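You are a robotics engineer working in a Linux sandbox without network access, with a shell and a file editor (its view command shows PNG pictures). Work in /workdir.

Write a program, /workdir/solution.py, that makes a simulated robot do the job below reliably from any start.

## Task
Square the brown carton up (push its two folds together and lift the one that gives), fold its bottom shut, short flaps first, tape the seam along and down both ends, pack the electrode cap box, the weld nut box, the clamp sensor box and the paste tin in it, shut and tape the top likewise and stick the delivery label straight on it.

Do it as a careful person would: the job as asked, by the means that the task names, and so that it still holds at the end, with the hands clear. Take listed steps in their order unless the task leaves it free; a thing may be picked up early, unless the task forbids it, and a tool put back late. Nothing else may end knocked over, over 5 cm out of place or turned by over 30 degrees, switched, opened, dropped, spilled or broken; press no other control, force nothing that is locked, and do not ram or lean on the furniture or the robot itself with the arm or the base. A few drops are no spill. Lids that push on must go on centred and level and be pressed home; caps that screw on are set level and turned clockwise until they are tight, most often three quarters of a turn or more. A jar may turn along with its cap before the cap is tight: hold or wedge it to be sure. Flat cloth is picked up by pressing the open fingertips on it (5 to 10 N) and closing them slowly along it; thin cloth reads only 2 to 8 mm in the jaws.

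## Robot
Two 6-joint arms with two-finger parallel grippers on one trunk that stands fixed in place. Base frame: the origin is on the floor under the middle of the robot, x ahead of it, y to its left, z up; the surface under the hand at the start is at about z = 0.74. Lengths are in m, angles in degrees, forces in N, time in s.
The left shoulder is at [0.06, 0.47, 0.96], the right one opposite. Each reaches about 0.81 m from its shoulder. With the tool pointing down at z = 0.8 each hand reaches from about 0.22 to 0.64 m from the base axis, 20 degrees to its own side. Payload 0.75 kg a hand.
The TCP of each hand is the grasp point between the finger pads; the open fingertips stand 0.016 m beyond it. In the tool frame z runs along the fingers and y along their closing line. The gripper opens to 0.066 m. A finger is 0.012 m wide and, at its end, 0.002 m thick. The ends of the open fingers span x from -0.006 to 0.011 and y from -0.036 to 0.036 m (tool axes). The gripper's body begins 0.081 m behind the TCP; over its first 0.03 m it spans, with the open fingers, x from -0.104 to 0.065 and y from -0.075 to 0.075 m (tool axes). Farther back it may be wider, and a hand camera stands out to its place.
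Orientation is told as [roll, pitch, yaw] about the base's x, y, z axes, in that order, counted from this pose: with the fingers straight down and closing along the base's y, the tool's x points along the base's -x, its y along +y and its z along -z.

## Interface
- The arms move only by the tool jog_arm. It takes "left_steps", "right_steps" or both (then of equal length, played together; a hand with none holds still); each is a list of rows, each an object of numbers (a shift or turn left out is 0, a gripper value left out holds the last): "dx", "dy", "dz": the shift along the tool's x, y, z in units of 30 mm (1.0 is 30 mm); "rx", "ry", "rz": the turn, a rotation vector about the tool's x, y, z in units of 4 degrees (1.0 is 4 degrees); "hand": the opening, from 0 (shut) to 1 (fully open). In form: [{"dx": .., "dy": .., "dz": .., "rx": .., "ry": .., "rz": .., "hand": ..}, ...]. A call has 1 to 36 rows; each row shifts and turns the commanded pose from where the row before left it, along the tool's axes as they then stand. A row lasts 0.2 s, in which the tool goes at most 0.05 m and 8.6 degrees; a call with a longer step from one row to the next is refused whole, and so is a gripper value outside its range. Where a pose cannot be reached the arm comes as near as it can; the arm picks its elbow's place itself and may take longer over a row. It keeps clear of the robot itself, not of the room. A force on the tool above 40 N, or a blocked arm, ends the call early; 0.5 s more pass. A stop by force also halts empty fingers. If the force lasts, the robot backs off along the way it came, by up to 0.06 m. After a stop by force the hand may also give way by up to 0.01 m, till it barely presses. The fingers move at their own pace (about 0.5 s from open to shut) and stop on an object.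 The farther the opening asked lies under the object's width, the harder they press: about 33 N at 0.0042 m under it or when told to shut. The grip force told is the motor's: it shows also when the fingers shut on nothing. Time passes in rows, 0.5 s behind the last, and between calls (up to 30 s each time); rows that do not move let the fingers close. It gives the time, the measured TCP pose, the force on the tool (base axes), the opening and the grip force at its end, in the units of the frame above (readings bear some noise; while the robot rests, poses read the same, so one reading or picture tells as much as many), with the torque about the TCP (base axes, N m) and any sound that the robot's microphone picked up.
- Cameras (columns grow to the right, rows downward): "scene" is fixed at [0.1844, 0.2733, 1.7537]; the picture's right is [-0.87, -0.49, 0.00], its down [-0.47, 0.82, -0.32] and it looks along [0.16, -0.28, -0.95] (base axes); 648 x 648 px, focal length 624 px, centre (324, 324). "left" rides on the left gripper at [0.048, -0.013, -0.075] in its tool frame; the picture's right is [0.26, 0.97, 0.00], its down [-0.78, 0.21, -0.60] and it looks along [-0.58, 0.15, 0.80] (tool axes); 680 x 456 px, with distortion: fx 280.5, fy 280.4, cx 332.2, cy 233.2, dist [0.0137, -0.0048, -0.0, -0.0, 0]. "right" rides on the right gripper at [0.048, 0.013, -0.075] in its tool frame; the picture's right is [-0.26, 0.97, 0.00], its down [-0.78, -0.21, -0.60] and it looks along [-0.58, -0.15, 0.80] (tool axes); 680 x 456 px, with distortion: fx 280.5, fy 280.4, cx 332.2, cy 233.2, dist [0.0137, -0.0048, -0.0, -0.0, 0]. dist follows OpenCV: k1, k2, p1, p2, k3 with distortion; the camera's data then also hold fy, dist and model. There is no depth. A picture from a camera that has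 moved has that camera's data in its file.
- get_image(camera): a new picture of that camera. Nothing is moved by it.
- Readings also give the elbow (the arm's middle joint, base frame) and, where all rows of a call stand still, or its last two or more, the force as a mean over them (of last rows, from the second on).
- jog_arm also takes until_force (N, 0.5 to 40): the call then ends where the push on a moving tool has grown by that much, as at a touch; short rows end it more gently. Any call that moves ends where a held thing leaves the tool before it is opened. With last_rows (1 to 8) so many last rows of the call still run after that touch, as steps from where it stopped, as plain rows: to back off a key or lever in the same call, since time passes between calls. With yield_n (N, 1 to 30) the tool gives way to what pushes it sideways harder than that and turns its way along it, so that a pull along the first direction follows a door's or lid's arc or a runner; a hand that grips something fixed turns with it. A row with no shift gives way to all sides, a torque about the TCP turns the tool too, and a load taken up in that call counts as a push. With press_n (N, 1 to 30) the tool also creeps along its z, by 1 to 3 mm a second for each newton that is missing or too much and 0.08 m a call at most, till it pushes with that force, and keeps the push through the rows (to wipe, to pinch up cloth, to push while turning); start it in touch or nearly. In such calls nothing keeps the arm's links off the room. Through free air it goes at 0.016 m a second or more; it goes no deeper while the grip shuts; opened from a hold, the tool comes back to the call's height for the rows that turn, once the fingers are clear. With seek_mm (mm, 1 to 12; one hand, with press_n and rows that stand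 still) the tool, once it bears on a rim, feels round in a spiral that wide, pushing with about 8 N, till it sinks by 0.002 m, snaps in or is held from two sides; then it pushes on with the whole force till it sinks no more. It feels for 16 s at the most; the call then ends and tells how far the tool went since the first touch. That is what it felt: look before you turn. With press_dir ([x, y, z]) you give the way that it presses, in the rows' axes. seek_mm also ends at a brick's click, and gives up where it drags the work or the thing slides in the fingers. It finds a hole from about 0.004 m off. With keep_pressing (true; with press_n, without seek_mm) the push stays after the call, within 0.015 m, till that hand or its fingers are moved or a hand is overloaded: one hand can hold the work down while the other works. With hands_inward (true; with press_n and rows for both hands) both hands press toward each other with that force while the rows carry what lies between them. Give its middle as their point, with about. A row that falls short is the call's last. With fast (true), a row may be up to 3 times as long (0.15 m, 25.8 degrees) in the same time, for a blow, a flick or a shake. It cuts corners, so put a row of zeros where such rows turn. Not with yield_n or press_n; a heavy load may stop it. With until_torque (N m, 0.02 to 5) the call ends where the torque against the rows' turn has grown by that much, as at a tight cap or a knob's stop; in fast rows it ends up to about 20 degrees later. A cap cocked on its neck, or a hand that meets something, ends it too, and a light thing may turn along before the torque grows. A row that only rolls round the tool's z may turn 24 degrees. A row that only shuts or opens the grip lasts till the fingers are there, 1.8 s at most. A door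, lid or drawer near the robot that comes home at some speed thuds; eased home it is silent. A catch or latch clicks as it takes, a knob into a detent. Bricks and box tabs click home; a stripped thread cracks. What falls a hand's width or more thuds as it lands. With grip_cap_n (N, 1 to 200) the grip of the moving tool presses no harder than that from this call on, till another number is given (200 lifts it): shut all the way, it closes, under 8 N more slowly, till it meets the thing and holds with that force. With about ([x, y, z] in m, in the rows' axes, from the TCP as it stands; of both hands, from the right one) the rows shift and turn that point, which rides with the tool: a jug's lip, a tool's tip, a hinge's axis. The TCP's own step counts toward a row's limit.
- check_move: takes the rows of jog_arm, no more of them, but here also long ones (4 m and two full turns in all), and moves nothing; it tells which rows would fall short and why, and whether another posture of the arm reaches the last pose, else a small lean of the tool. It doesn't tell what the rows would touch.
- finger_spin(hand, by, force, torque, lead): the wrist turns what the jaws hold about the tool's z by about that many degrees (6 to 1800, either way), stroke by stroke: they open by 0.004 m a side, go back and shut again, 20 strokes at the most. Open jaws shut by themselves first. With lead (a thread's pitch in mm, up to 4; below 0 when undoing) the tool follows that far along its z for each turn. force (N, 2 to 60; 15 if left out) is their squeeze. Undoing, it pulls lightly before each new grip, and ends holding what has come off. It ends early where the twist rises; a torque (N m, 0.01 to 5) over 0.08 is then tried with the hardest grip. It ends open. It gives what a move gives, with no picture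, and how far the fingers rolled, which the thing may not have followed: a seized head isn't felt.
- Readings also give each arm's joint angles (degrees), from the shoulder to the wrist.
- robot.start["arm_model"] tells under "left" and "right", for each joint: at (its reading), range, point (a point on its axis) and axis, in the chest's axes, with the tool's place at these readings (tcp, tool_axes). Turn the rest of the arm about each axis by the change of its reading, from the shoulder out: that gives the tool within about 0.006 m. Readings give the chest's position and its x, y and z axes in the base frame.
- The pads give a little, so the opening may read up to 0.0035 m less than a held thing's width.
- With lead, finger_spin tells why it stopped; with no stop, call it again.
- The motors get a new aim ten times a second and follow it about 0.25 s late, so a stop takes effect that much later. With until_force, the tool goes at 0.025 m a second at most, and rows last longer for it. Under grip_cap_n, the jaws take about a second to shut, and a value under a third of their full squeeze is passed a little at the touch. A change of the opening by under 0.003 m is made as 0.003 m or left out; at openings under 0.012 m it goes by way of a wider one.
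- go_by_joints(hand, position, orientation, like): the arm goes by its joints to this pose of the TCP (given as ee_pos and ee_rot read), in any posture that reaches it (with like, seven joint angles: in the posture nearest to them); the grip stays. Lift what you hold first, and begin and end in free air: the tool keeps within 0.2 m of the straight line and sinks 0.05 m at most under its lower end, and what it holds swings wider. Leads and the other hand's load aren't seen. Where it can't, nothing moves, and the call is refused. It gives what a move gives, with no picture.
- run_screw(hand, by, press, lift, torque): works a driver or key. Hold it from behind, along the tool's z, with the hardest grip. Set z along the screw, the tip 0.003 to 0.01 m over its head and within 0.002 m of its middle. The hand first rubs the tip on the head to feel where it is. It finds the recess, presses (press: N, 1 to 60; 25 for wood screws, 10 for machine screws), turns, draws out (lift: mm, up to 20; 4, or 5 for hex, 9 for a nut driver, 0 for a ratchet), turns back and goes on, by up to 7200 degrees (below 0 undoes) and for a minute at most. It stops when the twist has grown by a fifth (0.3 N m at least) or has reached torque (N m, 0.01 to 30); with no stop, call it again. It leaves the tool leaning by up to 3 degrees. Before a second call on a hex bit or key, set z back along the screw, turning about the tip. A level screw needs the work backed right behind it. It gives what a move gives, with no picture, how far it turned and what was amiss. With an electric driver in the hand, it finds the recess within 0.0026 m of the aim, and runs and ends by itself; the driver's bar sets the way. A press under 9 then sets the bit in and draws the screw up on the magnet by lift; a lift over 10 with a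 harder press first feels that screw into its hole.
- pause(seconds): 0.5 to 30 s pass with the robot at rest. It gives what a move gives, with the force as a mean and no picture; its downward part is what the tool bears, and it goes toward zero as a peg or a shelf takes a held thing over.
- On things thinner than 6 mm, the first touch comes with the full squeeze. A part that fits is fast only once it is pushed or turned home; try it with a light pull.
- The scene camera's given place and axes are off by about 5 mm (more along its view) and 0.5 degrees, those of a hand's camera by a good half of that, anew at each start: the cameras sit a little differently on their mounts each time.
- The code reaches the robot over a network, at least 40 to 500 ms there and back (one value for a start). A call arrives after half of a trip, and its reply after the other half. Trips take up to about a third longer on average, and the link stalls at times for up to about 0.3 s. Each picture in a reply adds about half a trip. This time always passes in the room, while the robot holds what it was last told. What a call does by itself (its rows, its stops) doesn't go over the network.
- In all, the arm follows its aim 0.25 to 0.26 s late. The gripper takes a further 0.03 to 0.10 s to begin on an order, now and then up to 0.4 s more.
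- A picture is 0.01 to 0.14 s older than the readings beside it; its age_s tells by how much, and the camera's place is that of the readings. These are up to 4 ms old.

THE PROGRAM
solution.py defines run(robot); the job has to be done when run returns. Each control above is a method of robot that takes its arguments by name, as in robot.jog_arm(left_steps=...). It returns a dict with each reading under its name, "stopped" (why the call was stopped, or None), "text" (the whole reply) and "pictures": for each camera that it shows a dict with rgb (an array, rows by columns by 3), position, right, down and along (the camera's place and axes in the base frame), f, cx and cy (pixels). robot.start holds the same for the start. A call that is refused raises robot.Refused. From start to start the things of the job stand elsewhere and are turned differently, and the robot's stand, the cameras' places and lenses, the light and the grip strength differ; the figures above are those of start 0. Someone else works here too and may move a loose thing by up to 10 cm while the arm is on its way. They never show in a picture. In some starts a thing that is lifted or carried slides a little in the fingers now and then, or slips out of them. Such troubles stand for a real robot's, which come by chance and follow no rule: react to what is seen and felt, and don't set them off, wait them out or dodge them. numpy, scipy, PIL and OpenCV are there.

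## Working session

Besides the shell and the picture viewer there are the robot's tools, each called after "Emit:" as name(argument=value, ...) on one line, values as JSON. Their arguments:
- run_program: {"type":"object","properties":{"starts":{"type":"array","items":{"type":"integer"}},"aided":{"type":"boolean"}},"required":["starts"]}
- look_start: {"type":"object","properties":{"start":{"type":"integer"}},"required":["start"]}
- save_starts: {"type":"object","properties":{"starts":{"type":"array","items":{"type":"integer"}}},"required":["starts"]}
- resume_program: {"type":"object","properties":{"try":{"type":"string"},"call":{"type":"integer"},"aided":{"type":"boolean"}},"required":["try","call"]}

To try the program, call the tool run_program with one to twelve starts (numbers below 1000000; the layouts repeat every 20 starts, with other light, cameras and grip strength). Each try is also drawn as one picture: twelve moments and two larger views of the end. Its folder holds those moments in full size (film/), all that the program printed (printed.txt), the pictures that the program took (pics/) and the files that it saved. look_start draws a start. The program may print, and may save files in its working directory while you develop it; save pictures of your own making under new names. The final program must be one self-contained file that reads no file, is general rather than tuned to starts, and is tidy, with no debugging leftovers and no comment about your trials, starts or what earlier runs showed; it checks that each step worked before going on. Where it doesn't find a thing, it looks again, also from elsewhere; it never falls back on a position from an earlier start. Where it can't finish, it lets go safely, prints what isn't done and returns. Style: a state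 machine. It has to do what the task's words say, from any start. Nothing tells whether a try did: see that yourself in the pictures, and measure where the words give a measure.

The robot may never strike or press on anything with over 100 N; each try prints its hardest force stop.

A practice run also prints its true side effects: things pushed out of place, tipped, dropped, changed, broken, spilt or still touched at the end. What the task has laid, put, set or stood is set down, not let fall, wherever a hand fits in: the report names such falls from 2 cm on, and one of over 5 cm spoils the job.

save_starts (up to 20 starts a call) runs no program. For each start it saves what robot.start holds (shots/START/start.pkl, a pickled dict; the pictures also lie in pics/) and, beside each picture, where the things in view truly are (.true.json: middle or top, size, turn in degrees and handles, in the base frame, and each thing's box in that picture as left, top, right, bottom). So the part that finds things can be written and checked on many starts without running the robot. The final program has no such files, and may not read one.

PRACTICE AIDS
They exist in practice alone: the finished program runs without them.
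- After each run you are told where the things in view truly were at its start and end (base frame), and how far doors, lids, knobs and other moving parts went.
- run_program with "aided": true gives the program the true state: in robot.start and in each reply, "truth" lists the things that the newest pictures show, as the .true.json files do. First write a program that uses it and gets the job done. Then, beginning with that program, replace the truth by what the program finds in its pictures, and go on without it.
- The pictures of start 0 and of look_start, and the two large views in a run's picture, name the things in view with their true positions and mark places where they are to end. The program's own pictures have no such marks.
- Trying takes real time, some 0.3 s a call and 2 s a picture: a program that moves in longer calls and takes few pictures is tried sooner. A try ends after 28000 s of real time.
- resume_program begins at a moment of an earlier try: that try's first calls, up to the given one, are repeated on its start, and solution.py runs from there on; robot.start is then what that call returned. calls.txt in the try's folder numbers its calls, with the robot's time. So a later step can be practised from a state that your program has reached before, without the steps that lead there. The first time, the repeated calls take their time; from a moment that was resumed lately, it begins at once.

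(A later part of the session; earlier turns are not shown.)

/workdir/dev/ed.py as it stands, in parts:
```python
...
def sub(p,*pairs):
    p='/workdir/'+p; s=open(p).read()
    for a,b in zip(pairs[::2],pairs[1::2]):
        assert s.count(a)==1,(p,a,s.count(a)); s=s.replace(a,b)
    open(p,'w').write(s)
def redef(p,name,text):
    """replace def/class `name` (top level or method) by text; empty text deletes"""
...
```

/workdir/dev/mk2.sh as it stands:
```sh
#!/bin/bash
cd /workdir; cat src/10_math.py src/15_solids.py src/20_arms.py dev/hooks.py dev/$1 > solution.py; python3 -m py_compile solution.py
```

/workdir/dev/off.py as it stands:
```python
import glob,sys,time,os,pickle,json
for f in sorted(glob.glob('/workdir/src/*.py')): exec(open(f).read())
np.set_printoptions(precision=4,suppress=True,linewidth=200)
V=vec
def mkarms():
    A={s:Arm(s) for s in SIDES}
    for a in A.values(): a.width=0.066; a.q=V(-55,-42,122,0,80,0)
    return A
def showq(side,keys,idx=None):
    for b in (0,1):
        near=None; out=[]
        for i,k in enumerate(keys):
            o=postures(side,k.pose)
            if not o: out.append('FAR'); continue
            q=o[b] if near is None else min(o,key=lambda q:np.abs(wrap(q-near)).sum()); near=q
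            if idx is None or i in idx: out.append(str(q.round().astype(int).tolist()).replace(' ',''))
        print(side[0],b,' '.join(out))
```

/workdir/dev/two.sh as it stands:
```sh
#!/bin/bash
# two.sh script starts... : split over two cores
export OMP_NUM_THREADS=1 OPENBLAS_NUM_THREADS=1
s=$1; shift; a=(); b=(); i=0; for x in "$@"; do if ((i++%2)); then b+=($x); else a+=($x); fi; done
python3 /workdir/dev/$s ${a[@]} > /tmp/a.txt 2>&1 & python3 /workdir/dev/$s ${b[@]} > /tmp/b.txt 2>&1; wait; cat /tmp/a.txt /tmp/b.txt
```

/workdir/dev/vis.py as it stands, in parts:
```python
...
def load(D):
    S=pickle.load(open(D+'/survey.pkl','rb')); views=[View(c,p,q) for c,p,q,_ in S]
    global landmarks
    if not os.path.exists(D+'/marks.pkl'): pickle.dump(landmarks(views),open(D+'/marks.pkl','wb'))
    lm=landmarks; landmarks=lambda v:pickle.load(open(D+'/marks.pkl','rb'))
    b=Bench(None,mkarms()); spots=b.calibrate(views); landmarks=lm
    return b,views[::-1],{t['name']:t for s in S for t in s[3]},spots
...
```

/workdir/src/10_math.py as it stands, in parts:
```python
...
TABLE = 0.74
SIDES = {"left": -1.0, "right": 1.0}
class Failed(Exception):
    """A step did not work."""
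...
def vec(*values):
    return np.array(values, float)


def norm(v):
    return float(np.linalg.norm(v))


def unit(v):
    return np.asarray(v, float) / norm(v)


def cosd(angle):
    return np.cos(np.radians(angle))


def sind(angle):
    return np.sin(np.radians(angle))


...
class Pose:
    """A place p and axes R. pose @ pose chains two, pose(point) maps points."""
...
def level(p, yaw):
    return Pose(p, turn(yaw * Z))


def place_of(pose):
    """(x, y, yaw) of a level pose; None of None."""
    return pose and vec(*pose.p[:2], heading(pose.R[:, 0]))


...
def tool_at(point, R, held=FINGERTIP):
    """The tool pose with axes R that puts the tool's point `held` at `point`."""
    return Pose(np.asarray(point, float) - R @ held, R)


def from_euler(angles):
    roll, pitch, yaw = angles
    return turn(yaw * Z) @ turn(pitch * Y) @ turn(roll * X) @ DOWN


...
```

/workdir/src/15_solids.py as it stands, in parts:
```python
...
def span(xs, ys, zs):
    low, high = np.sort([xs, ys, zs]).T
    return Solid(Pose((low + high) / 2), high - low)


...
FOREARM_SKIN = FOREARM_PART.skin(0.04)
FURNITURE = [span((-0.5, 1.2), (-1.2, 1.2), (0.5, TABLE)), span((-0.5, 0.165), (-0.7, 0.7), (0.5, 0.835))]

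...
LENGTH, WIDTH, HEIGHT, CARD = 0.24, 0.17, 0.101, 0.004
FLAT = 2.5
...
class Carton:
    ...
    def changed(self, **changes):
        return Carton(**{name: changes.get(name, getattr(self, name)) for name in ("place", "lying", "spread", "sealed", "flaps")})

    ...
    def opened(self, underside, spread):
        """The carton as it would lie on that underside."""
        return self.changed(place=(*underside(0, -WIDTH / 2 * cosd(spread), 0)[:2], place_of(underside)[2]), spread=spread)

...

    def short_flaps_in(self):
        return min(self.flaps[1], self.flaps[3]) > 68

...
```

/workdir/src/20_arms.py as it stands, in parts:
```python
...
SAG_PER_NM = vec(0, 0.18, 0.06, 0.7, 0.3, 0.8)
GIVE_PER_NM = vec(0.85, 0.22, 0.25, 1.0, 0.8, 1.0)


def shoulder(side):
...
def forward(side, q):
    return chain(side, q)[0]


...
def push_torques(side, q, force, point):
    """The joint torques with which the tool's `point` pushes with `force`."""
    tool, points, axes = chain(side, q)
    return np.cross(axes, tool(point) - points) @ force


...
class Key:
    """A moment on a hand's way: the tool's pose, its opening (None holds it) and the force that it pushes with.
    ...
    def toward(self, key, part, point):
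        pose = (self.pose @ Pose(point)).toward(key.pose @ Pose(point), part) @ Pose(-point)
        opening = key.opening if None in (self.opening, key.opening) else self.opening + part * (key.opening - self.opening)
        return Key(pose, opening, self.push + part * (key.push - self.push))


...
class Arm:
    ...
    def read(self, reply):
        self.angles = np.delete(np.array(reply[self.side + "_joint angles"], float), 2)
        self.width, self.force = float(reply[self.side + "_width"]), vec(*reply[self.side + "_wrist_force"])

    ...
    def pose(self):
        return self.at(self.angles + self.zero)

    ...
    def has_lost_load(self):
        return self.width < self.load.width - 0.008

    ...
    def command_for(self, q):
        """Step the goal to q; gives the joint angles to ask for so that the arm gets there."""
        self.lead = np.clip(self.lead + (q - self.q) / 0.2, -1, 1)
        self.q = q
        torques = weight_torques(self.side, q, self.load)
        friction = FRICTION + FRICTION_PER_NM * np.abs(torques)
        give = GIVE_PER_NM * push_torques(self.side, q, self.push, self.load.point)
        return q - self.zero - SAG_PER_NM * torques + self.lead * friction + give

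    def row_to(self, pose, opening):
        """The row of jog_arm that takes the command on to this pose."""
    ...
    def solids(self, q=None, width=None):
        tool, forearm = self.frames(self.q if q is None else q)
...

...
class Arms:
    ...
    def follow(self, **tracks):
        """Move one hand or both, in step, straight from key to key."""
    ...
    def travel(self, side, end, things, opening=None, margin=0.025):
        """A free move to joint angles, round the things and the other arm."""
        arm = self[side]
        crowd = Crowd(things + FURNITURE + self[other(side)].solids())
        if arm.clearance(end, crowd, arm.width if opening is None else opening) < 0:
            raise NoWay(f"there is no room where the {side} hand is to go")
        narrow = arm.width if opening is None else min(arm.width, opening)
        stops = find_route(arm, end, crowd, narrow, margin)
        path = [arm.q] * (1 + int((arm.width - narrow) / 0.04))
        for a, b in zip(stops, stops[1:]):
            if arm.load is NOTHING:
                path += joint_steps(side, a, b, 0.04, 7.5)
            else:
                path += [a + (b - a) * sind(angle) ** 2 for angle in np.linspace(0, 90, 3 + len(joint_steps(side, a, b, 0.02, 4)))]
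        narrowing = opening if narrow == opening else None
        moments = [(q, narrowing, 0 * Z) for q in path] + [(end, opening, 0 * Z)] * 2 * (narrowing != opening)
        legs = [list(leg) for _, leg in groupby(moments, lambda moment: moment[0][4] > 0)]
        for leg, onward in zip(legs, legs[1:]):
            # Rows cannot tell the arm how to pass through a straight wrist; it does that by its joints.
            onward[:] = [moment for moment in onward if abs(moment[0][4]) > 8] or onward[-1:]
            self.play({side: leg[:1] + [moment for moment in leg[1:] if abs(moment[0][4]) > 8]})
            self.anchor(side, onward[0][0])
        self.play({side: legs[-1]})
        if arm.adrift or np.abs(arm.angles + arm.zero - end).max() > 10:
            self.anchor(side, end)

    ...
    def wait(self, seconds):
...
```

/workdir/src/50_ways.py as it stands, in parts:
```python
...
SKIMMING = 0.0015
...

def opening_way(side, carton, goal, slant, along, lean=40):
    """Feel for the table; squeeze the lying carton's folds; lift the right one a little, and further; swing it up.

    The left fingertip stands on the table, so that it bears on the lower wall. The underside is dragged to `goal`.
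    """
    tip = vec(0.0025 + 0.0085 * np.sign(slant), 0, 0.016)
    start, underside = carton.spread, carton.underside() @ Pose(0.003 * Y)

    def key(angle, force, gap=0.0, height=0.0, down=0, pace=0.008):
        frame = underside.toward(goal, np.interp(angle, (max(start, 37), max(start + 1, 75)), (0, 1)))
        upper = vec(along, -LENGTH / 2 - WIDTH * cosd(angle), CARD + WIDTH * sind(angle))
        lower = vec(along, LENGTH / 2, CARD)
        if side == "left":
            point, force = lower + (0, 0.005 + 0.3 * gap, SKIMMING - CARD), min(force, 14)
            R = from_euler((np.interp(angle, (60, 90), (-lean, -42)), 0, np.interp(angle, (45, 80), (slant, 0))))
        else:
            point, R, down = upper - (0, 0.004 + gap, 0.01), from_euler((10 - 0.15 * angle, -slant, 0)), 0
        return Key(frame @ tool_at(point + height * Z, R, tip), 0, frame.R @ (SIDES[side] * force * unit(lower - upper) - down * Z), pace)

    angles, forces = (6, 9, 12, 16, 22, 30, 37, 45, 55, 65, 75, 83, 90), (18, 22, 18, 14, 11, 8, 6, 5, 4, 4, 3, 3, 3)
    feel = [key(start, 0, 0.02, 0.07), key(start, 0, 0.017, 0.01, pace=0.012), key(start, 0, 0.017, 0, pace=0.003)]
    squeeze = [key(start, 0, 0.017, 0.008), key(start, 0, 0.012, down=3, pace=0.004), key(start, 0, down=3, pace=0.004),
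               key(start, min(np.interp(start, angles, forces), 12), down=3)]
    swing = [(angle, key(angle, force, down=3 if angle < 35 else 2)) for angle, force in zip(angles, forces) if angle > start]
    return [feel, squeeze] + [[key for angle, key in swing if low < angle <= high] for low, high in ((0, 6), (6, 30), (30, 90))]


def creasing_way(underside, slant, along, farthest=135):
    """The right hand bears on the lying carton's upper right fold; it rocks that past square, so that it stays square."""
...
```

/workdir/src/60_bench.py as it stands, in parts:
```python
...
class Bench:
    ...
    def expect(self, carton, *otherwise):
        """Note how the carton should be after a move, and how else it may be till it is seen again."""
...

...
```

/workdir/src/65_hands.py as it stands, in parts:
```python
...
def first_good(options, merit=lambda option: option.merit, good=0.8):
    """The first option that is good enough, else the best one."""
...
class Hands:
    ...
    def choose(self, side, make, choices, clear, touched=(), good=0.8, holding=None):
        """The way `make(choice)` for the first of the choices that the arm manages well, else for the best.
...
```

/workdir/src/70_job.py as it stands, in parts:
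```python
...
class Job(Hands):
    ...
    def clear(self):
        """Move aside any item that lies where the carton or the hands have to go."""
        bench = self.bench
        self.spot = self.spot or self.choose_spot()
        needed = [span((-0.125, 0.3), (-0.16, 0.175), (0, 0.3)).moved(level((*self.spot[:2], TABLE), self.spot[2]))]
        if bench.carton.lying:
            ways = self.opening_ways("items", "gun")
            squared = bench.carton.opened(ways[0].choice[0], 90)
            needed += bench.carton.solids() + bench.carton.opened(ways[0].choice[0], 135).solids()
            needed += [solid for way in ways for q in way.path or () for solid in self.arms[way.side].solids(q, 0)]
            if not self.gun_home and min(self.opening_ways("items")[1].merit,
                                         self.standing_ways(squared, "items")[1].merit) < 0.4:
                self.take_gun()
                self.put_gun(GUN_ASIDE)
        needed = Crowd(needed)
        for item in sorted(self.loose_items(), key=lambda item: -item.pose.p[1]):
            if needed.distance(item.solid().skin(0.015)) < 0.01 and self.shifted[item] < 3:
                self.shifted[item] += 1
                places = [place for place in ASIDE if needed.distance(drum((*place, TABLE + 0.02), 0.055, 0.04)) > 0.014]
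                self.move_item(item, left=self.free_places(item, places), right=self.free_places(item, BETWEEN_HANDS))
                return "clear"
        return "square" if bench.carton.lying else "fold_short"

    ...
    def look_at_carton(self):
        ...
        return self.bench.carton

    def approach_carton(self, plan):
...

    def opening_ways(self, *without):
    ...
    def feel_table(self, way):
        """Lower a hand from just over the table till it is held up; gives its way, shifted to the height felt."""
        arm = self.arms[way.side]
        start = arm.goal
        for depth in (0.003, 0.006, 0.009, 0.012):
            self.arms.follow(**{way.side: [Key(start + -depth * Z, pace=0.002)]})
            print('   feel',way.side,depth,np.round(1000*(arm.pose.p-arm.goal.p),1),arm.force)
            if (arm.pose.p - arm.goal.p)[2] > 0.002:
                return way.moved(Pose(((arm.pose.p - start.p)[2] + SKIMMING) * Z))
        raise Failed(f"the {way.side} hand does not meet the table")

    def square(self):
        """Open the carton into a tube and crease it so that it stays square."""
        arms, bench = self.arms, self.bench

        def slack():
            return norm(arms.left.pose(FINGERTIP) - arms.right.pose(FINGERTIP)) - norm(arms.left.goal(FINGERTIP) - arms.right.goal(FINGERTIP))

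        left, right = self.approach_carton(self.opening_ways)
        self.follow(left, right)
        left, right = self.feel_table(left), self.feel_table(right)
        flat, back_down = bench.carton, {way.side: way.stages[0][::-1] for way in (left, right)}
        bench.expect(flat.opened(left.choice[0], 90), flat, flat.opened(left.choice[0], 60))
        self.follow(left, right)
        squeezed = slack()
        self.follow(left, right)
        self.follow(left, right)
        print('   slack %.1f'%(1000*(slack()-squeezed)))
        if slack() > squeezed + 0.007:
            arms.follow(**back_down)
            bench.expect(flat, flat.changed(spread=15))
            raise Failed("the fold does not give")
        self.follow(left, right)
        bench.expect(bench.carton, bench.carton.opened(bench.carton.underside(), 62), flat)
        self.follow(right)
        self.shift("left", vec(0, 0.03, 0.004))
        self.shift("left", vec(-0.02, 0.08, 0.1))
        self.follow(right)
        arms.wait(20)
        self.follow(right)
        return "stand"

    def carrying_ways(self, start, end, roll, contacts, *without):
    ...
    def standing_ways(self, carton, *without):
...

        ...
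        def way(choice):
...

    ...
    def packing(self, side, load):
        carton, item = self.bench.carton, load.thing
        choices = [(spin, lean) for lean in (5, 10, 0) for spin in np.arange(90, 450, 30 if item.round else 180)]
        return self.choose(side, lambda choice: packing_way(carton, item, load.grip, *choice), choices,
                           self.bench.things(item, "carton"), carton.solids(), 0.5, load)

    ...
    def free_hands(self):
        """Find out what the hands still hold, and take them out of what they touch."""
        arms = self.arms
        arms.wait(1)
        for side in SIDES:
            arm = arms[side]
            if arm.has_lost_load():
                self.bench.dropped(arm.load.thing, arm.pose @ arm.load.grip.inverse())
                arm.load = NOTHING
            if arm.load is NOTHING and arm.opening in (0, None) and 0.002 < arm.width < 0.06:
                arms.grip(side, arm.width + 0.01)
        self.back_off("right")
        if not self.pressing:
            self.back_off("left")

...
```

View /workdir/v/a.png

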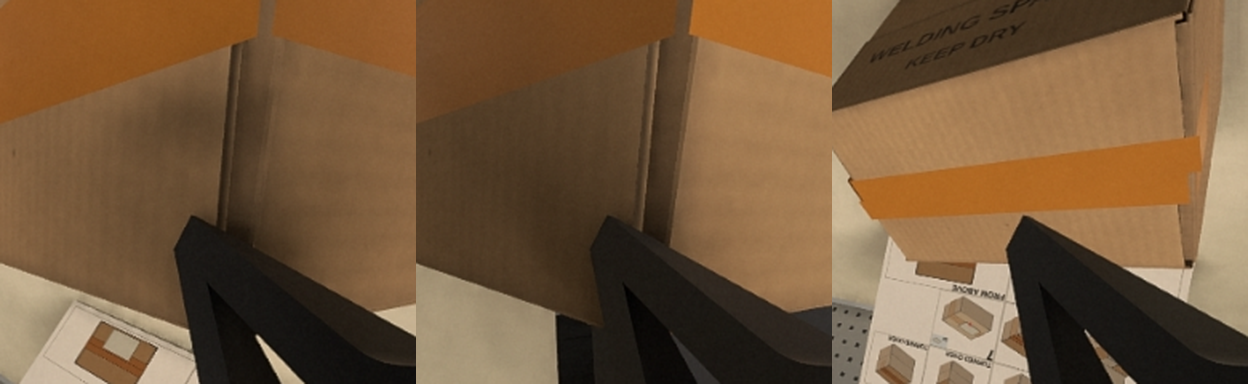

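```bash
cd /workdir; python3 - <<'EOF'
exec(open('/workdir/dev/ed.py').read())
redef('src/50_ways.py','opening_way','''def opening_way(side, carton, goal, slant, along, lean=40, rise=0.006):
    """Come down to the table beside a fold of the lying carton; squeeze the folds; lift the right one; swing it up.

    A flat carton gives only to a push right at its creases, so the fingertips bear there, the right one `rise` over
    the table, and it is opened half way. Else the right finger bears with its flank, and the underside is dragged to `goal`.
    """
    tip = vec(0.0025 + 0.0085 * np.sign(slant), 0, 0.016)
    start, underside = carton.spread, carton.underside() @ Pose(0.003 * Y)

    def key(angle, force, gap=0.0, height=None, down=0, pace=0.008):
        frame = underside if carton.is_flat() else underside.toward(goal, np.interp(angle, (max(start, 37), max(start + 1, 75)), (0, 1)))
        upper = vec(along, -LENGTH / 2 - WIDTH * cosd(angle), CARD + WIDTH * sind(angle))
        lower = vec(along, LENGTH / 2, CARD)
        if side == "left":
            point, force = vec(along, LENGTH / 2 + 0.005 + 0.3 * gap, SKIMMING + np.interp(angle, (30, 40), (0, 0.003))), min(force, 14)
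            R = from_euler((np.interp(angle, (60, 90), (-lean, -42)), 0, np.interp(angle, (45, 80), (slant, 0))))
        elif carton.is_flat():
            point, R, down = upper - (0, 0.002 + gap, CARD + WIDTH * sind(start) - rise), from_euler((35, 0, -slant)), 0
        else:
            point, R, down = upper - (0, 0.004 + gap, 0.01), from_euler((10 - 0.15 * angle, -slant, 0)), 0
        point[2] = point[2] if height is None else height
        return Key(frame @ tool_at(point, R, tip), 0, frame.R @ (SIDES[side] * force * unit(lower - upper) - down * Z), pace)

    over = 0.07 + WIDTH * sind(start) * (side == "right")
    lowest = SKIMMING if side == "left" or carton.is_flat() else None
    arrive = [key(start, 0, 0.02, over), key(start, 0, 0.017, lowest and 0.012, pace=0.012), key(start, 0, 0.017, lowest, pace=0.003)]
    squeeze = [key(start, 0, 0.017, lowest and 0.009), key(start, 0, 0.012, down=3, pace=0.004), key(start, 0, down=3, pace=0.004),
               key(start, 10, down=3)]
    forces = {6: 16, 9: 18, 12: 16, 16: 13, 22: 11, 30: 8, 37: 6, 45: 5, 55: 4, 65: 4, 75: 3, 83: 3, 90: 3}
    lift = [key(angle, force, down=3) for angle, force in forces.items() if start < angle <= 30]
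    swing = [key(angle, force) for angle, force in forces.items() if max(start, 30) < angle <= (45 if carton.is_flat() else 90)]
    leave = [key(30, 4), key(20, 0), key(20, 0, 0.03, 0.01 if side == "left" else None), key(20, 0, 0.03, over + 0.02)]
    return [arrive, squeeze, lift, swing] + [leave] * carton.is_flat()
''')
sub('src/15_solids.py','''    def short_flaps_in(self):''','''    def is_flat(self):
        return bool(self.spread < 6)

    def short_flaps_in(self):''')
sub('src/15_solids.py','span((-0.5, 0.165), (-0.7, 0.7), (0.5, 0.835))','span((-0.5, 0.173), (-0.7, 0.7), (0.5, 0.843))')
redef('src/70_job.py','opening_ways','''    def opening_ways(self, *without, carton=None):
        carton, things = carton or self.bench.carton, self.bench.things("carton", *without)
        x, y, yaw = place_of(carton.underside())
        goals = [level((np.clip(x, 0.34, far), np.clip(y - 0.03, -0.24, aside), TABLE), np.clip(yaw, -5, 12))
                 for aside in (-0.19, -0.21, -0.17) for far in (0.38, 0.35)]
        rise = (0.006, 0.005, 0.007)[self.failures["square"] % 3]

        def right_way(choice):
            return opening_way("right", carton, *choice, rise=rise) + ([] if carton.is_flat() else creasing_way(*choice))

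        def ways(goal):
            places = (-0.01, -0.03, 0.015)
            left = [(goal, slant, along, lean) for lean in (40, 33) for slant in (0, 15, 30, -15) for along in places]
            right = [(goal, slant, along) for slant in (0, 15, 30, 40) for along in places]
            return [self.choose("left", lambda choice: opening_way("left", carton, *choice), left, things, good=0.6),
                    self.choose("right", right_way, right, things)]

        return first_good(map(ways, goals[:1] if carton.is_flat() else goals), least_merit, 0.6)
''')
sub('src/70_job.py',"""            print('   feel',way.side,depth,np.round(1000*(arm.pose.p-arm.goal.p),1),arm.force)
""","")
sub('src/70_job.py','''        """Open the carton into a tube and crease it so that it stays square."""''','''        """Open the carton into a tube and crease it so that it stays square. A flat one is first only eased open."""''')
s=open('src/70_job.py').read()
a=s.index("        left, right = self.approach_carton(self.opening_ways)"); b=s.index("        bench.expect(bench.carton, bench.carton.opened(bench.carton.underside(), 62), flat)")
s=s[:a]+'''        left, right = self.approach_carton(self.opening_ways)
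        flat, first_opening = bench.carton, len(left.stages) > 4
        self.follow(left, right)
        left, right = self.feel_table(left), self.feel_table(right) if first_opening else right
        back_down = {way.side: way.stages[0][::-1] for way in (left, right)}
        goal = flat.underside() if first_opening else left.choice[0]
        bench.expect(flat.opened(goal, 15 if first_opening else 90), flat, flat.opened(goal, 40))
        self.follow(left, right)
        squeezed = slack()
        self.follow(left, right)
        print('   slack %.1f'%(1000*(slack()-squeezed)))
        if slack() > squeezed + 0.007:
            arms.follow(**back_down)
            bench.expect(flat.opened(flat.underside(), FLAT), flat.opened(flat.underside(), 15))
            raise Failed("the fold does not give")
        self.follow(left, right)
        if first_opening:
            arms.wait(8)
            self.follow(left, right)
            self.look_at_carton()
            if bench.carton.is_flat():
                raise Failed("the carton has fallen flat again")
            return "square"
'''+s[b:]
s=s.replace('''            ways = self.opening_ways("items", "gun")
            squared = bench.carton.opened(ways[0].choice[0], 90)
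''','''            ajar = bench.carton.opened(bench.carton.underside(), max(bench.carton.spread, 15))
            ways = self.opening_ways("items", "gun", carton=ajar) + self.opening_ways("items", "gun")
            squared = bench.carton.opened(ways[0].choice[0], 90)
''').replace('''            if not self.gun_home and min(self.opening_ways("items")[1].merit,
                                         self.standing_ways(squared, "items")[1].merit) < 0.4:''','''            with_gun = self.opening_ways("items"), self.opening_ways("items", carton=ajar), self.standing_ways(squared, "items")
            if not self.gun_home and min(right.merit for _, right in with_gun) < 0.4:''')
s=s.replace('''self.bench.things(item, "carton"), carton.solids(), 0.5, load)''','''self.bench.things(item, "carton"), carton.changed(flaps=[-5] * 4).solids(), 0.5, load)''')
open('src/70_job.py','w').write(s)
sub('src/20_arms.py','''        give = GIVE_PER_NM * push_torques(self.side, q, self.push, self.load.point)
''','''        give = GIVE_PER_NM * push_torques(self.side, q, self.push, self.load.point)
        if give.any():
            give *= min(1, FARTHEST_AIM / max(norm(forward(self.side, q + give).p - forward(self.side, q).p), 1e-6))
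''')
sub('src/20_arms.py','''GIVE_PER_NM = vec(0.85, 0.22, 0.25, 1.0, 0.8, 1.0)
''','''GIVE_PER_NM = vec(0.85, 0.22, 0.25, 1.0, 0.8, 1.0)
FARTHEST_AIM = 0.048
''')
sub('src/20_arms.py','''        if arm.adrift or np.abs(arm.angles + arm.zero - end).max() > 10:''','''        if arm.adrift or norm(arm.pose.p - arm.goal.p) > 0.009 or np.abs(arm.angles + arm.zero - end).max() > 10:''')
sub('src/20_arms.py','''        for side in SIDES:
            if self[side].has_lost_load():''','''        for side in SIDES:
            self[side].adrift |= f"{side} hand out of reach" in reply["text"]
            if self[side].has_lost_load():''')
EOF
cat dev/x2.py; cat dev/dry.py | head -70
```

```text
_p=Hands.follow
def fo(self,*w):
    _p(self,*w)
    if STATE[0]: snap(self); print('  #%d t%d'%(self.robot.n,self.robot.t),true_carton(self.robot.truth),dg(self.arms.left.force),dg(self.arms.right.force))
Hands.follow=fo
STATE=[1]
exec(open('/workdir/dev/off.py').read())
import traceback
class FR:
    class Refused(Exception): pass
    start={}; jog_arm=go_by_joints=None
def fake(s):
    def note(self,r):
        for n in SIDES:
            a=self[n]
            if not hasattr(a,'q'): a.q=PARK.copy(); a.width=0.066; a.force=0*Z; a.angles=a.q; a.reading=forward(n,a.q); continue
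            a.angles=a.q; a.reading=forward(n,a.q)
            if a.opening is not None:
                a.width=a.opening
                if a.opening==0:
                    p=a.goal.p; b=J.bench
                    for it in b.items:
                        if it.pose and norm(it.pose.p-p)<0.03: a.width=it.size[1]
                    if b.gun and norm(b.gun(GUN_GRIP.p)-p)<0.02 : a.width=0.02
                    elif J.state=='fold_long': a.width=0.004
                    elif J.state.startswith('label'): a.width=0.0005
                    if a.load.thing: a.width=a.load.width
    Arms.note=note
    def move(self,c,**k): J.rows+=max(len(v) for v in k.values() if isinstance(v,list)); self.note(None); self.sounds['rip']+=1
    Arms.move=move; Arms.wait=lambda *a:0
    global J
    J=Job(FR()); J.rows=0; b=J.bench; J.log=[]
    place,gun,label,items,fx=pickle.load(open('/workdir/dev/lay%d.pkl'%s,'rb'))
    b.carton=Carton(place,lying=True,spread=FLAT); b.gun=Pose(*gun); b.label=Pose(*label); b.feeder=[FEEDER.moved(b.label)]
    for it,p in zip(b.items,items): it.pose=Pose(*p)
    b.fixtures=[Solid(Pose(p,R),z) for p,R,z in fx]
    b.pictures=lambda *a:[]
    for n in dir(b):
        if n.startswith('find_'): setattr(b,n,lambda *a:True)
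    def fc(v): b.expect(b.carton); return True
    b.untaped=lambda v:[]; b.find_carton=fc; b.find_grip=lambda v,g:g
    en=J.enter
    def enter(*ways):
        J.log[-1]+=' '+'/'.join(explain(J,w) for w in ways if w.merit<LIM) if min(w.merit for w in ways)<LIM else ''
        en(*ways)
    J.enter=enter
    pk=J.park
    def park(side):
        if sys._getframe(1).f_code.co_name in('aim','move','with_room'): J.log[-1]+=' PARK'+side[0]+sys._getframe(1).f_code.co_name[0]
        pk(side)
    J.park=park
    mi=J.move_item
    def move_item(it,**a): J.log[-1]+=' >'+it.name[:2]; mi(it,**a)
    J.move_item=move_item
    tg=J.take_gun
    def take_gun():
        if J.state=='clear': J.log[-1]+=' >gun'
        tg()
    J.take_gun=take_gun
    return J
def explain(J,w):
    if w.path is None: return w.side[0]+'X'
    a=J.arms[w.side]; P=np.array(w.path); cf=[comfort(q) for q in P]; i=int(np.argmin(cf)); o='%s%.1f'%(w.side[0],w.merit)
    if cf[i]<w.merit+0.11: return o+'q%s@%d/%d'%(str(P[i].round().astype(int).tolist()).replace(' ',''),i,len(P))
    b=J.bench; wd=a.width; ws=[]
    for k in filled_in(sum(w.stages,[])): wd=wd if k.opening is None else k.opening; ws.append(wd)
    G={'table':FURNITURE[:1],'plat':FURNITURE[1:],'leaf':b.fixtures,'feed':b.feeder,'gun':[p.moved(b.gun) for p in GUN_PARTS] if b.gun else [],'carton':b.carton.solids(),**{it.name[:2]:[it.solid()] for it in b.items if it.pose}}
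    r=[]
    for n,g in G.items():
        for soft in (0,1):
            d=[a.clearance(q,Crowd(g),None if soft else x)/(0.015 if soft else 0.02) for q,x in zip(P,ws)] if g else [9]
            r.append((abs(min(d)-w.merit),n,int(np.argmin(d))))
    return o+'%s@%d/%d'%(*min(r)[1:],len(P))
LIM=float(os.environ.get('LIM',0.5))
def dry(s,until=None):
    J=fake(s); J.state='clear'; until=until or os.environ.get('UNTIL'); t0=time.time()
```

```bash
cd /workdir; sed -i 's/    en=J.enter$/    J.feel_table=lambda w:w\n    en=J.enter/' dev/dry.py; time LIM=0.45 dev/two.sh dry.py $(seq 0 19) 2>&1 | grep -v slack | cut -c1-330
```

```text
0 (0.355, -0.195, 12) 15s rows3663 clear: >cl pack: >el pack: >pa pack: >cl r0.4table@8/9 pack: >we tape: r0.2q[-16,27,159,-29,-95,40]@1/50 r0.2q[-16,27,159,-29,-95,40]@1/50
2 (0.375, -0.195, 16) 13s rows3527 clear: >cl clear: >we turn_over: r0.4q[-6,34,101,68,107,-79]@15/29 pack: >el pack: >we pack: >cl r0.4table@8/9 pack: >pa
4 (0.355, -0.16, 16) 21s rows3707 clear: >cl clear: >pa square: PARKlw PARKrw PARKlw fold_short: l0.4q[68,15,107,131,7,-134]@4/29 pack: >pa pack: >cl r0.4table@8/9 pack: >we pack: >el tape: r0.4q[-6,26,156,-22,-92,42]@1/50 r0.4q[-6,26,156,-22,-92,42]@1/50
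6 (0.375, -0.16, 16) 16s rows3684 clear: >gun >cl pack: >el pack: >we pack: >cl r0.4table@8/9 pack: >pa
8 (0.375, -0.195, 16) 2s rows205 clear: >gun >el square: r-0.3gun@4/22 FAILED the right hand cannot get at its work @['square', 'approach_carton', 'approach', 'enter', 'enter']
10 (0.375, -0.195, 16) 18s rows3393 clear: >cl square: l0.3carton@15/22 fetch_gun: r0.4q[-18,18,107,0,55,163]@0/4 turn_over: r0.4q[-6,34,101,68,107,-79]@15/29 pack: >we pack: >pa pack: >cl r0.4table@8/9 return_gun: r0.4q[-18,12,103,0,65,163]@0/6
12 (0.375, -0.195, 16) 15s rows3490 clear: >el turn_over: r0.4q[-6,34,101,68,107,-79]@15/29 pack: >cl r0.4table@8/9 pack: >pa pack: >el pack: >we
14 (0.375, -0.195, 16) 3s rows276 clear: >gun >el clear: >cl square: r-0.2gun@6/22 FAILED the right hand cannot get at its work @['square', 'approach_carton', 'approach', 'enter', 'enter']
16 (0.355, -0.16, 16) 16s rows3699 clear: >we clear: >cl fold_short: l0.4q[68,15,107,131,7,-134]@4/29 pack: >we pack: >cl r0.4table@8/9 pack: >el pack: >pa tape: r0.4q[-6,26,156,-22,-92,42]@1/50 r0.4q[-6,26,156,-22,-92,42]@1/50
18 (0.355, -0.16, 16) 16s rows3668 clear: >gun >el fold_short: l0.4q[68,15,107,131,7,-134]@4/29 pack: >el pack: >cl r0.4table@8/9 pack: >pa pack: >we tape: r0.4q[-6,26,156,-22,-92,42]@1/50 r0.4q[-6,26,156,-22,-92,42]@1/50
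1 (0.375, -0.195, 16) 15s rows3501 clear: >cl turn_over: r0.4q[-6,34,101,68,107,-79]@15/29 pack: >we pack: >el pack: >pa pack: >cl r0.4table@8/9 label: l0.4feed@3/8 stick: l0.3carton@5/10
3 (0.375, -0.195, 16) 21s rows3652 clear: >el clear: >we square: l0.2carton@15/22 square: l0.2table@3/21 turn_over: r0.4q[-6,34,101,68,107,-79]@15/29 pack: >el pack: >we pack: >pa pack: >cl r0.4table@8/9
5 (0.375, -0.195, 16) 14s rows3626 clear: >gun >cl clear: >el square: r0.2gun@3/22 turn_over: r0.4q[-6,34,101,68,107,-79]@15/29 pack: >cl r0.4table@8/9 pack: >we pack: >pa pack: >el
7 (0.375, -0.16, 16) 15s rows3607 clear: >gun >el clear: >cl pack: >we pack: >pa pack: >el pack: >cl r0.4table@8/9
9 (0.375, -0.195, 16) 13s rows3495 clear: >gun >cl turn_over: r0.4q[-6,34,101,68,107,-79]@15/29 pack: >we pack: >cl r0.4table@8/9 pack: >pa label: l0.4carton@3/8
11 (0.375, -0.16, 16) 14s rows3363 clear: >cl pack: r0.4we@3/4 pack: >we pack: >cl r0.4table@8/9 pack: >pa
13 (0.355, -0.16, 16) 15s rows3621 clear: >gun >we clear: >el fold_short: l0.4q[68,15,107,131,7,-134]@4/29 pack: >cl r0.4table@8/9 pack: >we pack: >el pack: >pa tape: r0.4q[-6,26,156,-22,-92,42]@1/50 r0.4q[-6,26,156,-22,-92,42]@1/50
15 (0.375, -0.195, 16) 12s rows3571 clear: >el clear: >cl turn_over: r0.4q[-6,34,101,68,107,-79]@15/29 pack: >el pack: >we pack: >cl r0.4table@8/9 pack: >pa
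17 (0.375, -0.195, 16) 13s rows3589 clear: >gun >el turn_over: r0.4q[-6,34,101,68,107,-79]@15/29 pack: >cl r0.4table@8/9 pack: >we pack: >pa pack: >el
19 (0.375, -0.16, 16) 14s rows3808 clear: >gun >cl clear: >el pack: >el pack: >we pack: >pa pack: >cl r0.4table@8/9
real	2m31.687s
user	4m48.607s
sys	0m0.538s
```

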